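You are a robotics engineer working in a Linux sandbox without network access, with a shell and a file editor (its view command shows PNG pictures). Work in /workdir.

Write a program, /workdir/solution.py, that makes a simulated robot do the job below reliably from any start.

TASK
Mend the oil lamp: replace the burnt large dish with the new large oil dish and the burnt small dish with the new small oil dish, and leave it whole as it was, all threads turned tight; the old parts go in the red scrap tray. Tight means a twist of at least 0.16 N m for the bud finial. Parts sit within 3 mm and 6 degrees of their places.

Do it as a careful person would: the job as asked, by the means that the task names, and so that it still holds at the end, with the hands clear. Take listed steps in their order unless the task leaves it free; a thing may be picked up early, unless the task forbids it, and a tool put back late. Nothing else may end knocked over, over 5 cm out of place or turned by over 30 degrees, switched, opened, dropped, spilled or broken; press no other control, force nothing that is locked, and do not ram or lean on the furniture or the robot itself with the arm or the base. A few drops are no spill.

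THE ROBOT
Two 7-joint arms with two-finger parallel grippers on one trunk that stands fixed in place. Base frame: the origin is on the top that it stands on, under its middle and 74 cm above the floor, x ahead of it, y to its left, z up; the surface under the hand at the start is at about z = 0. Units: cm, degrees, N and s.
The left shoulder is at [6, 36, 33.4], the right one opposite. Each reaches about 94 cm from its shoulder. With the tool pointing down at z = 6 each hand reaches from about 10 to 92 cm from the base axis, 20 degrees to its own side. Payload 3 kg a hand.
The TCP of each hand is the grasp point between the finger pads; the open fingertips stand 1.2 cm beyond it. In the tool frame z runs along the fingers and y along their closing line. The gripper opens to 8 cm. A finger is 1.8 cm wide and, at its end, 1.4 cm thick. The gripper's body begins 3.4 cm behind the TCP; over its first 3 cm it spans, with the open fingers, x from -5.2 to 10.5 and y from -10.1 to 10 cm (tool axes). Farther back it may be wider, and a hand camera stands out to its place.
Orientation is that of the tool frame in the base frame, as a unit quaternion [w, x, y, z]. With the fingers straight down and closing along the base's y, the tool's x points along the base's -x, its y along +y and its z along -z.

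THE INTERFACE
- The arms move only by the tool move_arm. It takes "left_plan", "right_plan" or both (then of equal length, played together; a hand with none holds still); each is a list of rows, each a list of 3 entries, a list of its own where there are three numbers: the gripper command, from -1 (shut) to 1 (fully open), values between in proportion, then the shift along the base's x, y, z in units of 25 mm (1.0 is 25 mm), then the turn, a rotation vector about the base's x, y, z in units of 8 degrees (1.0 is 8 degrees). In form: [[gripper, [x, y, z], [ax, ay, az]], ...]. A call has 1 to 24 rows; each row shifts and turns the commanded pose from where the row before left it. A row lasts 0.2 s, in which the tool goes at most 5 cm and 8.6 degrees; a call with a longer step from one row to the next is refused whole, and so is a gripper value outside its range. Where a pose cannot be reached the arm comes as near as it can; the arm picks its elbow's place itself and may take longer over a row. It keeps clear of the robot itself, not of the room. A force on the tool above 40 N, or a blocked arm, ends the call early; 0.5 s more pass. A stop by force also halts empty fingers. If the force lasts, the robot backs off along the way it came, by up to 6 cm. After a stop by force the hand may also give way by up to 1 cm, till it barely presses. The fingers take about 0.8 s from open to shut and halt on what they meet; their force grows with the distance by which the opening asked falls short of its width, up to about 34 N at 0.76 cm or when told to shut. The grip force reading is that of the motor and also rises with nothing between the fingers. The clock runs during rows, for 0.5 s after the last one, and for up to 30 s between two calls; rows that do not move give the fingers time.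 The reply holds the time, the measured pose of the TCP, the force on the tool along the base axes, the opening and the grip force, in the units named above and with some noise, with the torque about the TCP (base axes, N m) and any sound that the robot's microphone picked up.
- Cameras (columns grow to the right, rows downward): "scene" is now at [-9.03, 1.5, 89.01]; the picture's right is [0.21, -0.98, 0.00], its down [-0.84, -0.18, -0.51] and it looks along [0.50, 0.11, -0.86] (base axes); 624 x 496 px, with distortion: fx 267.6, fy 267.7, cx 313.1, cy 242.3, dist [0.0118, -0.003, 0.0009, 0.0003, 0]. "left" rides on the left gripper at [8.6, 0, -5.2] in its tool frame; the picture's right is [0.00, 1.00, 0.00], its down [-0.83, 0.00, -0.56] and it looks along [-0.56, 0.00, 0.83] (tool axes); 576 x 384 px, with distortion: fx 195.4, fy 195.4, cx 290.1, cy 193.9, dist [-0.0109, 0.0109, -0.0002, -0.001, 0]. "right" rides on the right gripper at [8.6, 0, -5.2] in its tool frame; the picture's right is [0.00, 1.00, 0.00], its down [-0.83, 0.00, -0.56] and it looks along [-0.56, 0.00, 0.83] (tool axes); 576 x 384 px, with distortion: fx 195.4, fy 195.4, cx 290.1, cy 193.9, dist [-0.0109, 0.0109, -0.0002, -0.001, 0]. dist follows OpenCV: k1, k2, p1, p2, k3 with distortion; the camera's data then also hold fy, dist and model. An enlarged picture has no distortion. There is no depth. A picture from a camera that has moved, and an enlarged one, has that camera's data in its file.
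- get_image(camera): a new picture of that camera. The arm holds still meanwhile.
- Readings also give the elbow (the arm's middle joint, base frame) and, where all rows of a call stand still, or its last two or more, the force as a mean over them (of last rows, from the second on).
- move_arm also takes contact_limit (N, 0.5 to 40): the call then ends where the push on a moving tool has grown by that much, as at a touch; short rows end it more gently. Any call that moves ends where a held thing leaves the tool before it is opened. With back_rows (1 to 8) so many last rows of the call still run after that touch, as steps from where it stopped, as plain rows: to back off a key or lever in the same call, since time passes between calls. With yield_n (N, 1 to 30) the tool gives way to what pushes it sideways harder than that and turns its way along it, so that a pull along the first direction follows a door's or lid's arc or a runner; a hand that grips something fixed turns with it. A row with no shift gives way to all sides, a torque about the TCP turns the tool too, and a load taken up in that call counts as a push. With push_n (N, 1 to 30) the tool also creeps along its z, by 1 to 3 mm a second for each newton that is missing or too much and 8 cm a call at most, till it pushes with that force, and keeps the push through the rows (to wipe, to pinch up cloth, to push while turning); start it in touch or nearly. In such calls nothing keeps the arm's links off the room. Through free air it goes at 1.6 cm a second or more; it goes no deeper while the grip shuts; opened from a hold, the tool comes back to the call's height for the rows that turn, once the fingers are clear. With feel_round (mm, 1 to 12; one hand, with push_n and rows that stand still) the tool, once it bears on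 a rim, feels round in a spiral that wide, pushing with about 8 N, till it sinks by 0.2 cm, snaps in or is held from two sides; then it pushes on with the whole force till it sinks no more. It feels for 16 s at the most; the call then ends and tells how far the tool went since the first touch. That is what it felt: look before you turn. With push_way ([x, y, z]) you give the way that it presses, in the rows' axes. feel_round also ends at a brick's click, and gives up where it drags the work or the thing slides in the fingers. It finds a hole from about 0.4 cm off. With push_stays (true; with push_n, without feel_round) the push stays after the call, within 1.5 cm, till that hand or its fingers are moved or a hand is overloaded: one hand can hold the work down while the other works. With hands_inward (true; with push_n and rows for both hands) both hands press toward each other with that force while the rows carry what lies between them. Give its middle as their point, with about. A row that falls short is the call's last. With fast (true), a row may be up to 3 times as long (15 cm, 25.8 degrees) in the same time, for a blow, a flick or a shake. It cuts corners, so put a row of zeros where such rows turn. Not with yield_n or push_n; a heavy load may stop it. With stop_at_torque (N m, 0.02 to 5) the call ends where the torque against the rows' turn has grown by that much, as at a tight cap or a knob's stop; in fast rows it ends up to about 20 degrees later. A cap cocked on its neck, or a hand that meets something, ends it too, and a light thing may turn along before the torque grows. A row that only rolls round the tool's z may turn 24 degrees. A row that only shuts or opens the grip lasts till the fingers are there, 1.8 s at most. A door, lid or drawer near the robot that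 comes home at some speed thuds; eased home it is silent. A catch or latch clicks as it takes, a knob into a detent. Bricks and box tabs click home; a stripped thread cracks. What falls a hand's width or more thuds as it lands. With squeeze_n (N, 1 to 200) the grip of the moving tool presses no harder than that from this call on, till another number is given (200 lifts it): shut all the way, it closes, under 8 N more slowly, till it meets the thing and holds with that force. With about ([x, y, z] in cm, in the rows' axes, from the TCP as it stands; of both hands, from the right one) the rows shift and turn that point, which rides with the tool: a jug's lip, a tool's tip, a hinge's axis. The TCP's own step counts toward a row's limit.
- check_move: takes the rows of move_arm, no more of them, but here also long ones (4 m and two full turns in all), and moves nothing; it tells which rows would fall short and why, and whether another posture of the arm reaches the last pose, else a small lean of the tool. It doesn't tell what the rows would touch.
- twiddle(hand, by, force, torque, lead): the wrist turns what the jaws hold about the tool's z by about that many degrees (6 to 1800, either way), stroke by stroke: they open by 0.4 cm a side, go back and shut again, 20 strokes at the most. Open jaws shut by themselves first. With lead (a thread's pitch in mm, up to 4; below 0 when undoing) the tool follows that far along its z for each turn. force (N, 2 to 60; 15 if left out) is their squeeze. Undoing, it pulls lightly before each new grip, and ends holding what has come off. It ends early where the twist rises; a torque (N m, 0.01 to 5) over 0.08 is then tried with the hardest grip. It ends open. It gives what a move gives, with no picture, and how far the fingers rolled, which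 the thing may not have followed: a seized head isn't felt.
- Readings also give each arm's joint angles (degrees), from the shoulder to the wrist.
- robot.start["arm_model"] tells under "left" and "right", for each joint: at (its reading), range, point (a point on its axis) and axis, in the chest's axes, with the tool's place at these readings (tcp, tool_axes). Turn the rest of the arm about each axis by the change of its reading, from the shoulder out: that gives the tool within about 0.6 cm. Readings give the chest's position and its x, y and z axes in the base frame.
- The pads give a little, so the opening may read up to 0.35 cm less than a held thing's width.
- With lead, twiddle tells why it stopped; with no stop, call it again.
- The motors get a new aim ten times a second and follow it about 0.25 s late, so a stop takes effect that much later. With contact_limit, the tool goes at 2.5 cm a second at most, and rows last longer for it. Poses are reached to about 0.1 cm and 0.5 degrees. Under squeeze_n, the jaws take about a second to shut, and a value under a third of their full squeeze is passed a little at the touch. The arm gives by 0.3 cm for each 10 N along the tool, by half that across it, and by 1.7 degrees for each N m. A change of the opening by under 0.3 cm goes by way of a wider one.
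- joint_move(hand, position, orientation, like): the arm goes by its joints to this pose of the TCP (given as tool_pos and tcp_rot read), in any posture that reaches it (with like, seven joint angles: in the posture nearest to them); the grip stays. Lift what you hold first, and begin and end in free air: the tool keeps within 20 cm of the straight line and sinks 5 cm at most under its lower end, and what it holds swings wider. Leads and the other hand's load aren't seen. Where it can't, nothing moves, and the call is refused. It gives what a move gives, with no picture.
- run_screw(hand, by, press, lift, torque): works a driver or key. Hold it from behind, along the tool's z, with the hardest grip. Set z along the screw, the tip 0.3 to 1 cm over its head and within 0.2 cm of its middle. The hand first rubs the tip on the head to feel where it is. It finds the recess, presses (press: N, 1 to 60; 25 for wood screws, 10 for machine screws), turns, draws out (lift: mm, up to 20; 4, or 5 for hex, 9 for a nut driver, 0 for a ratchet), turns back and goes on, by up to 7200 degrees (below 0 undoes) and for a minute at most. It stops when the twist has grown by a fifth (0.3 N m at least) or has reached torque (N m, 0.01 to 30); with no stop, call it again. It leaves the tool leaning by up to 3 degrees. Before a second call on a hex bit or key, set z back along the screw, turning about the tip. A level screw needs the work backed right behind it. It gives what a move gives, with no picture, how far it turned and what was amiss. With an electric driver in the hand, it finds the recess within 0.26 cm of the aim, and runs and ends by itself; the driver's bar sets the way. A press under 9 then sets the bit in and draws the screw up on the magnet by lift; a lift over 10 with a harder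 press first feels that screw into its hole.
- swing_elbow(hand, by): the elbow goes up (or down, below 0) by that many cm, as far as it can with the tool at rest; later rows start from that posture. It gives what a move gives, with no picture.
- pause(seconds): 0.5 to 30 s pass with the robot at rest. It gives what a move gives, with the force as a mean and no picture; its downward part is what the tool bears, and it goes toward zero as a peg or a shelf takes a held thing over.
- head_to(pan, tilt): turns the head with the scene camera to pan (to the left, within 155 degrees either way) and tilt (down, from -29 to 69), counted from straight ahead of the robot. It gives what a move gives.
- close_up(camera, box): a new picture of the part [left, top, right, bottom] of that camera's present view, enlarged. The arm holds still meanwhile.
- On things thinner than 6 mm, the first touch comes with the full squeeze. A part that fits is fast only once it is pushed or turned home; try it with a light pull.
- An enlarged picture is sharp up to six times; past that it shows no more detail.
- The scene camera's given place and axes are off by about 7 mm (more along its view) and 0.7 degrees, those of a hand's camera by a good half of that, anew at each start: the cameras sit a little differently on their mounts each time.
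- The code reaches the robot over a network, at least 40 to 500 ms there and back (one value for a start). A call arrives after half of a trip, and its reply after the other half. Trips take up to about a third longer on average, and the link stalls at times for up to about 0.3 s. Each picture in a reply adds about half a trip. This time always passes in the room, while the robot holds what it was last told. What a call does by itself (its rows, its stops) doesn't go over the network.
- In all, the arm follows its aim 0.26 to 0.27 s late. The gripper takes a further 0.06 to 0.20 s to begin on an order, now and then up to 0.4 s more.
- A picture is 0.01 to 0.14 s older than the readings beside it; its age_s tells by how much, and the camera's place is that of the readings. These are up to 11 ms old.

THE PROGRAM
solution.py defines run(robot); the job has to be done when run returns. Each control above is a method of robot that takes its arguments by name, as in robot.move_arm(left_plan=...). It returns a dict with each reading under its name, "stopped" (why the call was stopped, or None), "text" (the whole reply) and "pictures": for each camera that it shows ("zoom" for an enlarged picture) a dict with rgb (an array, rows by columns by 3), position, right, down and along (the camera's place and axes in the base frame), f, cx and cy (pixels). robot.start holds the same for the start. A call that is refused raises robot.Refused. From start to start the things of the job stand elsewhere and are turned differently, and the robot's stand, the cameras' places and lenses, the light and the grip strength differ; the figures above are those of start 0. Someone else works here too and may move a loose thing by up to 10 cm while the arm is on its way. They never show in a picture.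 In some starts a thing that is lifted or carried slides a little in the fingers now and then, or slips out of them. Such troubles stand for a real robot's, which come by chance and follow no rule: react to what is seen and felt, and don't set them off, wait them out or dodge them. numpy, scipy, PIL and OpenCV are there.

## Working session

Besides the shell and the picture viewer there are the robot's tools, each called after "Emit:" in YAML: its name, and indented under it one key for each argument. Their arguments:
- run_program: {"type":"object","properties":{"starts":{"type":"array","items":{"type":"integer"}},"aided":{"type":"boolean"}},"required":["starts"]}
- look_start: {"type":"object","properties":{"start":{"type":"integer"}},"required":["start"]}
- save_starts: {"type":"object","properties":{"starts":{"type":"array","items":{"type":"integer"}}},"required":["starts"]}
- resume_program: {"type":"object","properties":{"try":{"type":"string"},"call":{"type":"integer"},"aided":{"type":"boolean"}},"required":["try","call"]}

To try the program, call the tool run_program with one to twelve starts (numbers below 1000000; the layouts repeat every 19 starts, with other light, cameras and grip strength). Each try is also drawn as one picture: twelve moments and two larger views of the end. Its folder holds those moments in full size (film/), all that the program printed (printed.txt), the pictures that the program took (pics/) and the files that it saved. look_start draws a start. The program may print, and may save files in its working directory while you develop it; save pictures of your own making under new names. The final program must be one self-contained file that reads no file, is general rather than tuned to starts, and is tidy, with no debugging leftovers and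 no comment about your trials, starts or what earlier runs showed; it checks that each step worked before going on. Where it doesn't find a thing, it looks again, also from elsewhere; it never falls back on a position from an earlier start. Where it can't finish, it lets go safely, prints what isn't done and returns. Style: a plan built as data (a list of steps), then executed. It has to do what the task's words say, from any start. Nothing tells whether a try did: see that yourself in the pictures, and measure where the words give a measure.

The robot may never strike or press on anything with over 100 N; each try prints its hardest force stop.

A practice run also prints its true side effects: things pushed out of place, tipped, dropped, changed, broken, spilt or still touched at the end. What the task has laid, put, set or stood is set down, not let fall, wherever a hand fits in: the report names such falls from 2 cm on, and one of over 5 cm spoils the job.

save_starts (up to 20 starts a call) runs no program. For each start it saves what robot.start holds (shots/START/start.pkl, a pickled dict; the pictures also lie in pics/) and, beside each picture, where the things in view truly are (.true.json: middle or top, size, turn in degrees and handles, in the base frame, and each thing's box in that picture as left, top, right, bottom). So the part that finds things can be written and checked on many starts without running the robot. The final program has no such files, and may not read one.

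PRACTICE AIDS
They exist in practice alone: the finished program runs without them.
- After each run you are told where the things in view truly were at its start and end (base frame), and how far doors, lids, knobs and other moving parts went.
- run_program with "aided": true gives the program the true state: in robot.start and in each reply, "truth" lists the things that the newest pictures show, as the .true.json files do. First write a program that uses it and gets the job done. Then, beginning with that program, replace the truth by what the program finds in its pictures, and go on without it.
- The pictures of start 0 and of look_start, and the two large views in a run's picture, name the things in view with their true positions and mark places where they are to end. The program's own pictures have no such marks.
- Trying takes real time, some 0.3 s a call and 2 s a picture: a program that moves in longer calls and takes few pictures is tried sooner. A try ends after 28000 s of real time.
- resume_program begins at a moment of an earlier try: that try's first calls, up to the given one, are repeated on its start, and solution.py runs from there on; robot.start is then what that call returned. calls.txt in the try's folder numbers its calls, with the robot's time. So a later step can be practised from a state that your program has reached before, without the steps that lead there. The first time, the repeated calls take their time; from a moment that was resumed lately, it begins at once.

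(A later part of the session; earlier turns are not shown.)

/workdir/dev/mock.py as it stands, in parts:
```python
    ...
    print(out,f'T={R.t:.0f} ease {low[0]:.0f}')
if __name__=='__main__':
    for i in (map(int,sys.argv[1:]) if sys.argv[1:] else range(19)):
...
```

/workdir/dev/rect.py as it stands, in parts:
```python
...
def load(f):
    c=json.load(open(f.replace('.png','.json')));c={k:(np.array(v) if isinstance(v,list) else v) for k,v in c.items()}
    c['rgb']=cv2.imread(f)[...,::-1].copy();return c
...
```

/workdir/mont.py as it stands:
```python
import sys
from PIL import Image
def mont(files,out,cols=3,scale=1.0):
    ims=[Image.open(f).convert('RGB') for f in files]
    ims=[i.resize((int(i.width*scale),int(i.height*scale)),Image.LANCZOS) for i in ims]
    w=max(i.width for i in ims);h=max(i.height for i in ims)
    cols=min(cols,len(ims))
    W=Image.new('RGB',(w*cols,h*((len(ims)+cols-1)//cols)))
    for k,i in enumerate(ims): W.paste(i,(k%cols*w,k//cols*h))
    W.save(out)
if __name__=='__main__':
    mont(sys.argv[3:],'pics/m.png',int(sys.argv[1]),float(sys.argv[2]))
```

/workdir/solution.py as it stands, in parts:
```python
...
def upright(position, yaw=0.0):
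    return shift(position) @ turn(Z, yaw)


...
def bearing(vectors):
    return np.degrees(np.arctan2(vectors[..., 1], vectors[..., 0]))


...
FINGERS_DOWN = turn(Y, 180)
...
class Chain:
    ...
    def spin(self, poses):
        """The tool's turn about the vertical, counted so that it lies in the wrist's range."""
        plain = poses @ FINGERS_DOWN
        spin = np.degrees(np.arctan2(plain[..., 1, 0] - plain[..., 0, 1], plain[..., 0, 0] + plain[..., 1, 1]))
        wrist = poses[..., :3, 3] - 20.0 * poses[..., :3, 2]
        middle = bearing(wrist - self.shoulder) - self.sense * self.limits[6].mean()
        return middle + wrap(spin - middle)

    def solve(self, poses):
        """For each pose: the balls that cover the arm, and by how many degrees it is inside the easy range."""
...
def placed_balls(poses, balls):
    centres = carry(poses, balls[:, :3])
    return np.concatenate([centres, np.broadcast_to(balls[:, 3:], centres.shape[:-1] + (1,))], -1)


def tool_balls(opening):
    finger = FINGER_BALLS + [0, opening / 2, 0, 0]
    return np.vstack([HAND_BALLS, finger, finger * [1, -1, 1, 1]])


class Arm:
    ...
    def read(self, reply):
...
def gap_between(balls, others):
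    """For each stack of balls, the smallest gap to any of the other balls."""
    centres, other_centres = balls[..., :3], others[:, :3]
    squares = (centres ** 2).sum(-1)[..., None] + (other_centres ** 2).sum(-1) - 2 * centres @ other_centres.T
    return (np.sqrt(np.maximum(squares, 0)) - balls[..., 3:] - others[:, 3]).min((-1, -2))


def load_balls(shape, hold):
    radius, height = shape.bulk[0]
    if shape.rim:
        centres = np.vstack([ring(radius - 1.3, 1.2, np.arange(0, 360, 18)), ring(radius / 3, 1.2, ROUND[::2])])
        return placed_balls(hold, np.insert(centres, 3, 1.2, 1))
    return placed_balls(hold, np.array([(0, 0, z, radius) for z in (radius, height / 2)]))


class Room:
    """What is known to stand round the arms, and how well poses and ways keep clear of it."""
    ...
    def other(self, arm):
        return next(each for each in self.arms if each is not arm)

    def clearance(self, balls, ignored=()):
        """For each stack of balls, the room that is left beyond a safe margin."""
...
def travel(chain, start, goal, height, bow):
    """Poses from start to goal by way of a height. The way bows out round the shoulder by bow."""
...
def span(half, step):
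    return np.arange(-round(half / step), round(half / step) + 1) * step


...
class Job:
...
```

```bash
cd /workdir && cat dev/top.py; ls pics | head -50; python3 - <<'E'
import json,pickle
for i in range(19):
    m={}
    for c in ('scene','left','right'):
        for t in json.load(open(f'shots/{i}/pics/000_{c}.true.json'))['things']: m[t['name']]=t
    s=pickle.load(open(f'shots/{i}/start.pkl','rb'))
    print(i,{k[:9]:[round(x) for x in v['centre'][:2]]+([round(v['yaw'])] if k[0:2] in('re','le') else []) for k,v in m.items() if 'centre' in v and k in('oil lamp foot','large oil dish','small oil dish','red scrap tray','leaflet')},[round(x) for x in s['left_tool_pos']],[round(x) for x in s['right_tool_pos']])
E
```

```text
import numpy as np, pickle, cv2
def proj(c,P):
    v=(P-c['position'])@np.array([c['right'],c['down'],c['along']]).T
    return c['f']*v[...,:2]/np.maximum(v[...,2:],1e-3)+[c['cx'],c['cy']]
out=[]
s=2
y,x=np.meshgrid(np.arange(95,-105,-1/s),np.arange(105,-25,-1/s))
P=np.dstack([x,y,0*x])
for i in range(20):
    c=pickle.load(open(f'shots/{i%19}/start.pkl','rb'))['pictures']['scene']
    m=proj(c,P).astype('f4');im=cv2.remap(c['rgb'],m[...,0],m[...,1],cv2.INTER_LINEAR)
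    for a in range(-20,101,20):
        for b in range(-100,81,20): cv2.circle(im,((95-b)*s,(105-a)*s),2 if a==0 or b==0 else 1,(0,255,255),-1)
    cv2.putText(im,str(i),(5,20),0,.7,(255,0,0),2)
    out.append(im)
cv2.imwrite('pics/m.png',np.vstack([np.hstack(out[k:k+4]) for k in range(0,20,4)])[...,::-1])
m.png
m0.png
m12.png
m18.png
m6.png
0 {'oil lamp ': [18, 3], 'large oil': [22, 53], 'small oil': [36, 25], 'leaflet': [58, 15, -87]} [42, 48, 36] [48, -1, 39]
1 {'oil lamp ': [38, -13], 'large oil': [22, 3], 'small oil': [7, 20], 'leaflet': [63, 0, -42], 'red scrap': [57, -37, -45]} [58, 6, 29] [52, -46, 31]
2 {'oil lamp ': [41, -15], 'large oil': [14, -16], 'small oil': [28, 9], 'leaflet': [63, 3, -45], 'red scrap': [57, -37, -45]} [61, -1, 38] [45, -49, 31]
3 {'oil lamp ': [40, -24], 'large oil': [20, -11], 'small oil': [49, 9], 'red scrap': [39, -51, -90], 'leaflet': [71, -27, -91]} [48, -3, 38] [40, -48, 40]
4 {'oil lamp ': [33, -17], 'large oil': [17, 1], 'small oil': [9, 19], 'leaflet': [64, 0, -44], 'red scrap': [57, -37, -45]} [56, 5, 36] [39, -34, 30]
5 {'oil lamp ': [21, -15], 'large oil': [30, -33], 'small oil': [14, 2], 'leaflet': [52, -30, -88]} [52, -10, 33] [46, -51, 40]
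6 {'oil lamp ': [32, -23], 'large oil': [15, -10], 'small oil': [28, 8], 'leaflet': [62, 0, -47], 'red scrap': [57, -37, -45]} [49, -1, 37] [39, -44, 34]
7 {'oil lamp ': [33, -20], 'large oil': [38, 25], 'small oil': [20, 17], 'leaflet': [56, -9, -99], 'red scrap': [34, -46, -90]} [56, -4, 33] [50, -48, 32]
8 {'oil lamp ': [29, -21], 'large oil': [13, -12], 'small oil': [28, 6], 'leaflet': [59, -2, -48], 'red scrap': [57, -37, -45]} [57, -1, 35] [35, -51, 35]
9 {'oil lamp ': [35, -21], 'large oil': [51, 13], 'small oil': [42, 29], 'leaflet': [61, -26, -85], 'red scrap': [34, -46, -90]} [57, -3, 39] [50, -42, 30]
10 {'oil lamp ': [19, -10], 'large oil': [18, 12], 'small oil': [30, 35], 'leaflet': [62, 1, -73], 'red scrap': [34, -36, -90]} [61, 10, 31] [54, -35, 34]
11 {'oil lamp ': [47, -18], 'large oil': [51, 9], 'small oil': [36, 30], 'leaflet': [70, -30, -96], 'red scrap': [39, -51, -90]} [59, 10, 37] [44, -31, 36]
12 {'oil lamp ': [51, 13], 'large oil': [20, 10], 'small oil': [35, 42], 'leaflet': [70, 9, -91], 'red scrap': [39, -21, -90]} [42, 39, 35] [62, -11, 36]
13 {'oil lamp ': [40, -10], 'large oil': [20, -16], 'small oil': [17, 12], 'leaflet': [56, 5, -46], 'red scrap': [57, -37, -45]} [56, 4, 31] [50, -46, 40]
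14 {'oil lamp ': [40, -32], 'large oil': [25, -15], 'small oil': [17, 7], 'leaflet': [59, -32, -89], 'red scrap': [34, -56, -90]} [58, -1, 37] [38, -41, 40]
15 {'oil lamp ': [25, -27], 'large oil': [20, -4], 'small oil': [38, 23], 'leaflet': [56, -23, -95], 'red scrap': [34, -56, -90]} [48, -7, 39] [32, -47, 37]
16 {'oil lamp ': [21, -31], 'large oil': [16, -10], 'small oil': [17, 8], 'leaflet': [58, -34, -89]} [57, -10, 30] [57, -36, 30]
17 {'oil lamp ': [29, -19], 'large oil': [17, -2], 'small oil': [30, 20], 'leaflet': [56, -20, -99], 'red scrap': [29, -51, -90]} [48, -1, 31] [31, -44, 33]
18 {'oil lamp ': [28, -28], 'large oil': [20, -6], 'small oil': [18, 10], 'leaflet': [55, -20, -95], 'red scrap': [29, -56, -90]} [56, -4, 34] [39, -55, 40]
```

```bash
cd /workdir && cat >> dev/why.py <<'E'
import numpy as np
from solution import *
def why(room,arm,poses,opening=None,ignored=(),idle=None,loaded=False):
    poses=np.asarray(poses)
    links,ease=arm.chain.solve(poses)
    balls=tool_balls(arm.width if opening is None else opening)
    if loaded: balls=np.vstack([balls,load_balls(arm.load.shape,arm.hold)])
    balls=np.concatenate([placed_balls(poses,balls),links[:,7:]+[0,0,0,1.5]],1)
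    idle=room.other(arm).balls() if idle is None else idle
    T={'ease':ease/6,'idle':gap_between(balls,idle)-1}
    def sub(**k):
        r=Room(k.get('arms',[]),k.get('parts',[]));r.walls=k.get('walls',[]);r.leaflet=k.get('leaflet');r.tray=k.get('tray');return r.clearance(balls,ignored)
    T['mast']=sub()-1e-6
    T['bases']=sub(arms=room.arms);T['walls']=sub(walls=room.walls);T['leaflet']=sub(leaflet=room.leaflet);T['tray']=sub(tray=room.tray)
    for p in room.parts: T[p.name]=sub(parts=[p])
    names=list(T);M=np.array([T[n] for n in names])
    return [(names[k],round(float(M[k,j]),1)) for j,k in enumerate(M.argmin(0))]
E
python3 - <<'E'
s=open('/workdir/dev/mock.py').read()
s=s.replace("if __name__","""from why import why
_route=Room.route
def route(room,arm,goal):
    w=_route(room,arm,goal)
    if w is None:
        print('ROUTE',arm.name,arm.aim[:3,3],arm.chain.spin(arm.aim),goal[:3,3],arm.chain.spin(goal),'other',room.other(arm).aim[:3,3])
        for h in (max(arm.aim[2,3],goal[2,3]),45):
            print(why(room,arm,[arm.aim]+travel(arm.chain,arm.aim,goal,h,1)[::2]+[goal],loaded=arm.load is not None))
    return w
Room.route=route
_sr=Job.spin_range
def sr(s,arm,point,opening,ignored,idle=None):
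    r=_sr(s,arm,point,opening,ignored,idle)
    if r[1]-r[0]<90 and VERB:
        middle = bearing(point - arm.chain.shoulder) - arm.chain.sense * arm.chain.limits[6].mean()
        print('SPIN',arm.name,point,idle is None,s.room.other(arm).aim[:3,3],why(s.room,arm,[upright(point,middle+x)@FINGERS_DOWN for x in span(140,35)],opening,ignored,idle))
    return r
Job.spin_range=sr
VERB=len(sys.argv)>1
if __name__""")
open('/workdir/dev/mock.py','w').write(s)
E
python3 dev/mock.py 1 4 5 10 13 14 15 16 18 2>&1 | cut -c1-2500
```

```text
1: |  | stroke 270.0 ROUTE right [ 37.8  -13.3   18.92] 215.517213796352 [30.  30.   8.2] 222.517213796352 other [34.57 30.97 44.  ]
[('ease', 1.5), ('ease', 1.5), ('ease', 2.6), ('leaflet', 2.9), ('leaflet', -1.0), ('leaflet', 1.2), ('idle', -2.7), ('idle', -3.6), ('idle', -3.6), ('idle', 0.2), ('leaflet', 2.6)]
[('ease', 1.5), ('ease', 1.5), ('ease', 1.5), ('ease', 1.5), ('ease', 2.1), ('ease', 3.1), ('ease', 4.0), ('idle', 1.1), ('idle', -2.5), ('idle', -5.6), ('idle', -9.6), ('idle', -9.7), ('idle', -9.0), ('idle', -4.5), ('idle', -0.6), ('leaflet', 2.6)]
 FAIL stand the finial aside: no clear way for the right hand T=91 ease 9
4: | SPIN R [ 32.8 -18.2  13.8] False [33.25 26.08 44.  ] [('ease', -0.5), ('ease', -0.5), ('ease', -0.5), ('ease', -0.5), ('ease', -0.5), ('ease', -0.5), ('ease', -0.5), ('ease', -0.5), ('ease', -0.5)] | SPIN R [ 32.6 -17.4  13.8] False [ 32.8 -18.2  21.4] [('ease', -0.5), ('ease', -0.5), ('ease', -0.5), ('ease', -0.5), ('ease', -0.5), ('ease', -0.5), ('ease', -0.5), ('ease', -0.5), ('ease', -0.5)],stroke 270.0 | [ 51. -15.] | R tray,SPIN R [ 32.6 -17.4  17.3] True [31.11 21.5  44.  ] [('ease', -0.3), ('ease', -0.3), ('ease', -0.3), ('ease', -0.3), ('ease', -0.3), ('ease', -0.3), ('ease', -0.3), ('ease', -0.3), ('ease',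 -0.3)] | L table[ 36. -33.] burnt large dish right tray None
ROUTE left [ 36.  -33.    8.6] -40.000000000000014 [31.11 21.5  44.  ] -30.0 other [ 28.22 -54.64  44.  ]
[('stem', 1.3), ('idle', 1.8), ('ease', 1.9), ('ease', 0.4), ('ease', -3.6), ('ease', -2.1), ('ease', 2.5), ('ease', 5.3), ('ease', 7.5), ('ease', 8.4), ('ease', 6.8), ('ease', 5.1), ('ease', 3.5), ('ease', 1.7), ('ease', 1.7)]
[('stem', 1.3), ('idle', 1.8), ('ease', 1.9), ('ease', 0.3), ('ease', -5.2), ('ease', -3.0), ('ease', 2.2), ('ease', 5.0), ('ease', 7.2), ('ease', 8.3), ('ease', 6.8), ('ease', 5.1), ('ease', 3.5), ('ease', 1.7), ('ease', 1.7)]
 FAIL put the burnt large dish in the tray: no clear way for the left hand T=165 ease -2
5: | SPIN R [ 22.  -13.6  13.8] False [35.   35.99 44.  ] [('ease', -1.9), ('ease', -1.9), ('ease', -1.9), ('ease', -1.9), ('ease', -1.9), ('ease', -1.9), ('ease', -1.9), ('ease', -1.9), ('ease', -1.9)] | SPIN R [ 20.6 -15.4  13.8] False [ 22.  -13.6  21.4] [('ease', -2.6), ('ease', -2.6), ('ease', -2.6), ('ease', -2.6), ('ease', -2.6), ('ease', -2.6), ('ease', -2.6), ('ease', -2.6), ('ease', -2.6)],stroke 270.0 | [51.  9.] | R tray,SPIN R [ 20.6 -15.4  17.3] True [40.77 23.34 36.  ] [('ease', -2.4), ('ease', -2.4), ('ease', -2.4), ('ease', -2.4), ('ease', -2.4), ('ease', -2.4), ('ease', -2.4), ('ease', -2.4), ('ease', -2.4)] | L table[54. 24.] | R tray  FAIL fit the new large dish: no hand can bring the new large dish to the lamp T=197 ease -14
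10: | SPIN R [19.27 -9.27 13.8 ] False [42.44 42.42 36.  ] [('ease', -1.2), ('ease', -1.2), ('ease', -1.2), ('ease', -1.2), ('ease', -1.2), ('ease', -1.2), ('ease', -1.2), ('ease', -1.2), ('ease', -1.2)] | SPIN R [ 19.3 -10.   13.8] False [19.27 -9.27 21.4 ] [('ease', -1.4), ('ease', -1.4), ('ease', -1.4), ('ease', -1.4), ('ease', -1.4), ('ease', -1.4), ('ease', -1.4), ('ease', -1.4), ('ease', -1.4)],stroke 270.0 | [60. 42.] | L tray | L table[54. 57.] | L tray | L lamp | L lamp new small dish right lamp None
SPIN right [29.78 34.62  7.  ] True [20.5  61.11 44.  ] [('idle', -3.4), ('idle', -3.4), ('idle', -3.4), ('idle', -3.4), ('idle', -3.4), ('idle', -3.4), ('idle', -3.4), ('idle', -3.4), ('idle', -3.4)]
ROUTE right [ 33.25 -45.92  44.  ] -20.00000000000001 [29.78 34.62 16.  ] 116.38673697709281 other [20.5  61.11 44.  ]
[('ease', 1.7), ('ease', 1.7), ('ease', 2.9), ('ease', 3.8), ('ease', 4.4), ('ease', 5.0), ('ease', 5.6), ('ease', 6.4), ('ease', 7.5), ('ease', 8.6), ('ease', 7.7), ('ease', 6.3), ('ease', 4.6), ('ease', 2.6), ('ease', -0.1), ('ease', -15.0), ('ease', 0.0), ('idle', 0.9), ('idle', -4.4), ('idle', -4.4)]
[('ease', 1.7), ('ease', 1.7), ('ease', 3.0), ('ease', 3.8), ('ease', 4.4), ('ease', 5.0), ('ease', 5.6), ('ease', 6.4), ('ease', 7.5), ('ease', 8.6), ('ease', 7.5), ('ease', 6.0), ('ease', 4.3), ('ease', 2.3), ('ease', -0.6), ('ease', -15.0), ('ease', -0.7), ('idle', 0.9), ('idle', -2.4), ('idle', -4.4)]
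 FAIL fit the new small dish: no clear way for the right hand T=250 ease 9
13: |  | stroke 270.0 | [ 63. -66.] | R tray | R table[ 45. -69.] | R tray | L lamp stem right lamp None
ROUTE left [ 41.85 -15.21  15.4 ] -158.0 [33.23 26.09 44.  ] -20.0 other [ 31.09 -50.49  44.  ]
[('foot', 4.0), ('ease', 4.5), ('ease', 3.3), ('ease', 0.8), ('ease', 0.6), ('ease', 3.4), ('ease', 5.4), ('ease', 7.1), ('ease', 8.6), ('ease', 7.4), ('ease', 6.2), ('ease', 4.9), ('ease', 3.6), ('ease', 2.4), ('ease', 1.7), ('ease', 1.7)]
[('foot', 4.0), ('ease', 4.5), ('ease', 3.5), ('ease', 1.7), ('ease', -2.1), ('ease', 1.8), ('ease', 4.2), ('ease', 6.0), ('ease', 7.7), ('ease', 8.0), ('ease', 6.8), ('ease', 5.6), ('ease', 4.3), ('ease', 3.0), ('ease', 1.7), ('ease', 1.7)]
 FAIL fit the stem: no clear way for the left hand T=216 ease 6
14: ROUTE left [35. 36. 44.] 0.0 [ 40.5 -31.3  30.4] -2.842170943040401e-14 other [ 24.5  -68.04  36.  ]
[('ease', 1.7), ('ease', 1.7), ('ease', 3.1), ('ease', 4.5), ('ease', 5.9), ('ease', 7.2), ('ease', 8.5), ('ease', 7.7), ('ease', 6.0), ('ease', 3.9), ('ease', 1.3), ('ease', -4.0), ('ease', -5.1), ('ease', 0.2), ('ease', 0.2)]
[('ease', 1.7), ('ease', 1.7), ('ease', 3.2), ('ease', 4.5), ('ease', 5.9), ('ease', 7.2), ('ease', 8.5), ('ease', 7.4), ('ease', 5.7), ('ease', 3.6), ('ease', 0.9), ('ease', -5.2), ('ease', -15.0), ('ease', -0.9), ('ease', 0.2)]
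 FAIL find the lamp, the new dishes and the tray: no clear way for the left hand T=8 ease 9
15: | SPIN L [ 26.13 -28.33  13.8 ] False [ 32.37 -47.16  37.2 ] [('idle', -3.6), ('idle', -3.6), ('idle', -3.6), ('idle', -3.6), ('idle', -3.6), ('idle', -3.6), ('idle', -3.6), ('idle', -3.6), ('idle', -3.6)],SPIN R [ 26.13 -28.33  13.8 ] False [35.01 36.02 44.  ] [('bases', -5.1), ('bases', -5.1), ('bases', -5.1), ('bases', -5.1), ('bases', -5.1), ('bases', -5.1), ('bases', -5.1), ('bases', -5.1), ('bases', -5.1)],SPIN R [ 26.13 -28.33  21.4 ] True [35.01 36.02 44.  ] [('ease', -2.9), ('ease', -2.9), ('ease', -2.9), ('ease', -2.9), ('ease', -2.9), ('ease', -2.9), ('ease', -2.9), ('ease', -2.9), ('ease', -2.9)] SPIN left [ 25.4 -27.2  13.8] False [ 26.13 -28.33  21.4 ] [('idle', -3.0), ('idle', -3.0), ('idle', -3.0), ('idle', -3.0), ('idle', -3.0), ('idle', -3.0), ('idle', -3.0), ('idle', -3.0), ('idle', -3.0)]
SPIN right [ 25.4 -27.2  13.8] False [35.01 36.02 44.  ] [('bases', -5.4), ('bases', -5.4), ('bases', -5.4), ('bases', -5.4), ('bases', -5.4), ('bases', -5.4), ('bases', -5.4), ('bases', -5.4), ('bases', -5.4)]
SPIN right [ 25.4 -27.2  13.8] True [35.01 36.02 44.  ] [('bases', -5.4), ('bases', -5.4), ('bases', -5.4), ('bases', -5.4), ('bases', -5.4), ('bases', -5.4), ('bases', -5.4), ('bases', -5.4), ('bases', -5.4)]
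 FAIL unscrew the finial: there is no room to turn the finial T=17 ease -17
16: | SPIN L [ 20.8 -29.4  13.8] False [ 57.31 -35.98  30.42] [('idle', -2.9), ('idle', -2.9), ('idle', -2.9), ('idle', -2.9), ('idle', -2.9), ('idle', -2.9), ('idle', -2.9), ('idle', -2.9), ('idle', -2.9)],SPIN R [ 20.8 -29.4  13.8] False [35. 36. 44.] [('bases', -9.2), ('bases', -9.2), ('bases', -9.2), ('bases', -9.2), ('bases', -9.2), ('bases', -9.2), ('bases', -9.2), ('bases', -9.2), ('bases', -9.2)],SPIN R [ 20.8 -29.4  21.4] True [35. 36. 44.] [('bases', -5.7), ('bases', -5.7), ('bases', -5.7), ('bases', -5.7), ('bases', -5.7), ('bases', -5.7), ('bases', -5.7), ('bases', -5.7), ('bases', -5.7)] SPIN left [ 21.3 -31.3  13.8] False [ 20.8 -29.4  21.4] [('idle', -3.5), ('idle', -3.5), ('idle', -3.5), ('idle', -3.5), ('idle', -3.5), ('idle', -3.5), ('idle', -3.5), ('idle', -3.5), ('idle', -3.5)]
SPIN right [ 21.3 -31.3  13.8] False [35. 36. 44.] [('bases', -9.2), ('bases', -9.2), ('bases', -9.2), ('bases', -9.2), ('bases', -9.2), ('bases', -9.2), ('bases', -9.2), ('bases', -9.2), ('bases', -9.2)]
SPIN right [ 21.3 -31.3  13.8] True [35. 36. 44.] [('bases', -9.2), ('bases', -9.2), ('bases', -9.2), ('bases', -9.2), ('bases', -9.2), ('bases', -9.2), ('bases', -9.2), ('bases', -9.2), ('bases', -9.2)]
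 FAIL unscrew the finial: there is no room to turn the finial T=18 ease -32
18: | SPIN L [ 28.6 -28.   13.8] False [ 38.81 -55.    40.29] [('idle', -2.0), ('idle', -2.0), ('idle', -2.0), ('idle', -2.0), ('idle', -2.0), ('idle', -2.0), ('idle', -2.0), ('idle', -2.0), ('idle', -2.0)],SPIN R [ 28.6 -28.   13.8] False [34.99 36.01 44.  ] [('ease', -2.9), ('ease', -2.9), ('ease', -2.9), ('ease', -2.9), ('ease', -2.9), ('ease', -2.9), ('ease', -2.9), ('ease', -2.9), ('ease', -2.9)],SPIN R [ 28.6 -28.   21.4] True [34.99 36.01 44.  ] [('ease', -2.3), ('ease', -2.3), ('ease', -2.3), ('ease', -2.3), ('ease', -2.3), ('ease', -2.3), ('ease', -2.3), ('ease', -2.3), ('ease', -2.3)] SPIN left [ 28.3 -27.5  13.8] False [ 28.6 -28.   21.4] [('idle', -1.8), ('idle', -1.8), ('idle', -1.8), ('idle', -1.8), ('idle', -1.8), ('idle', -1.8), ('idle', -1.8), ('idle', -1.8), ('idle', -1.8)]
SPIN right [ 28.3 -27.5  13.8] False [34.99 36.01 44.  ] [('ease', -3.0), ('ease', -3.0), ('ease', -3.0), ('ease', -3.0), ('ease', -3.0), ('ease', -3.0), ('ease', -3.0), ('ease', -3.0), ('ease', -3.0)]
SPIN right [ 28.3 -27.5  13.8] True [34.99 36.01 44.  ] [('ease', -3.0), ('ease', -3.0), ('ease', -3.0), ('ease', -3.0), ('ease', -3.0), ('ease', -3.0), ('ease', -3.0), ('ease', -3.0), ('ease', -3.0)]
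 FAIL unscrew the finial: there is no room to turn the finial T=18 ease -14
```

```bash
cd /workdir && python3 mont.py 2 1.4 shots/16/pics/000_scene.png shots/15/pics/000_scene.png shots/0/pics/000_scene.png shots/12/pics/000_scene.png; ls runs runs/010*; python3 - <<'E'
import pickle,numpy as np
s=pickle.load(open('shots/16/start.pkl','rb'))
for h in('left','right'):
    m=s['arm_model'][h]
    for k in m: print(h,k,np.round(m[k],2).tolist() if not isinstance(m[k],str) else m[k])
E
```

```text
runs:
002_start7
003_start7
004_start7
005_start1
006_start1
007_start1
008_start1
009_start1
010_start1

runs/010_start1:
calls.txt
film
film.png
pics
printed.txt
solution.py
left at [39.63, 25.89, 2.44, 86.67, -1.15, 67.46, 42.27]
left range [[-164.0, 164.0], [-99.0, 99.0], [-164.0, 164.0], [6.0, 174.0], [-164.0, 164.0], [-33.0, 179.0], [-209.0, 119.0]]
left point [[6.0, 36.0, 0.0], [6.0, 36.0, 0.0], [16.63, 27.2, 28.43], [22.11, 22.2, 24.83], [50.81, -3.66, 17.73], [50.81, -3.66, 17.73], [57.32, -9.58, 7.03]]
left axis [[0.0, 0.0, -1.0], [0.64, 0.77, 0.0], [-0.34, 0.28, -0.9], [0.67, 0.75, -0.02], [-0.68, 0.62, 0.38], [0.67, 0.74, 0.0], [0.0, 0.0, 1.0]]Traceback (most recent call last):
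  File "<stdin>", line 5, in <module>
    return _wrapfunc(a, 'round', decimals=decimals, out=out)
    return _wrapit(obj, method, *args, **kwds)
    result = getattr(arr, method)(*args, **kwds)
numpy._core._exceptions._UFuncOutputCastingError: Cannot cast ufunc 'multiply' output from dtype('float64') to dtype('bool') with casting rule 'same_kind'
```

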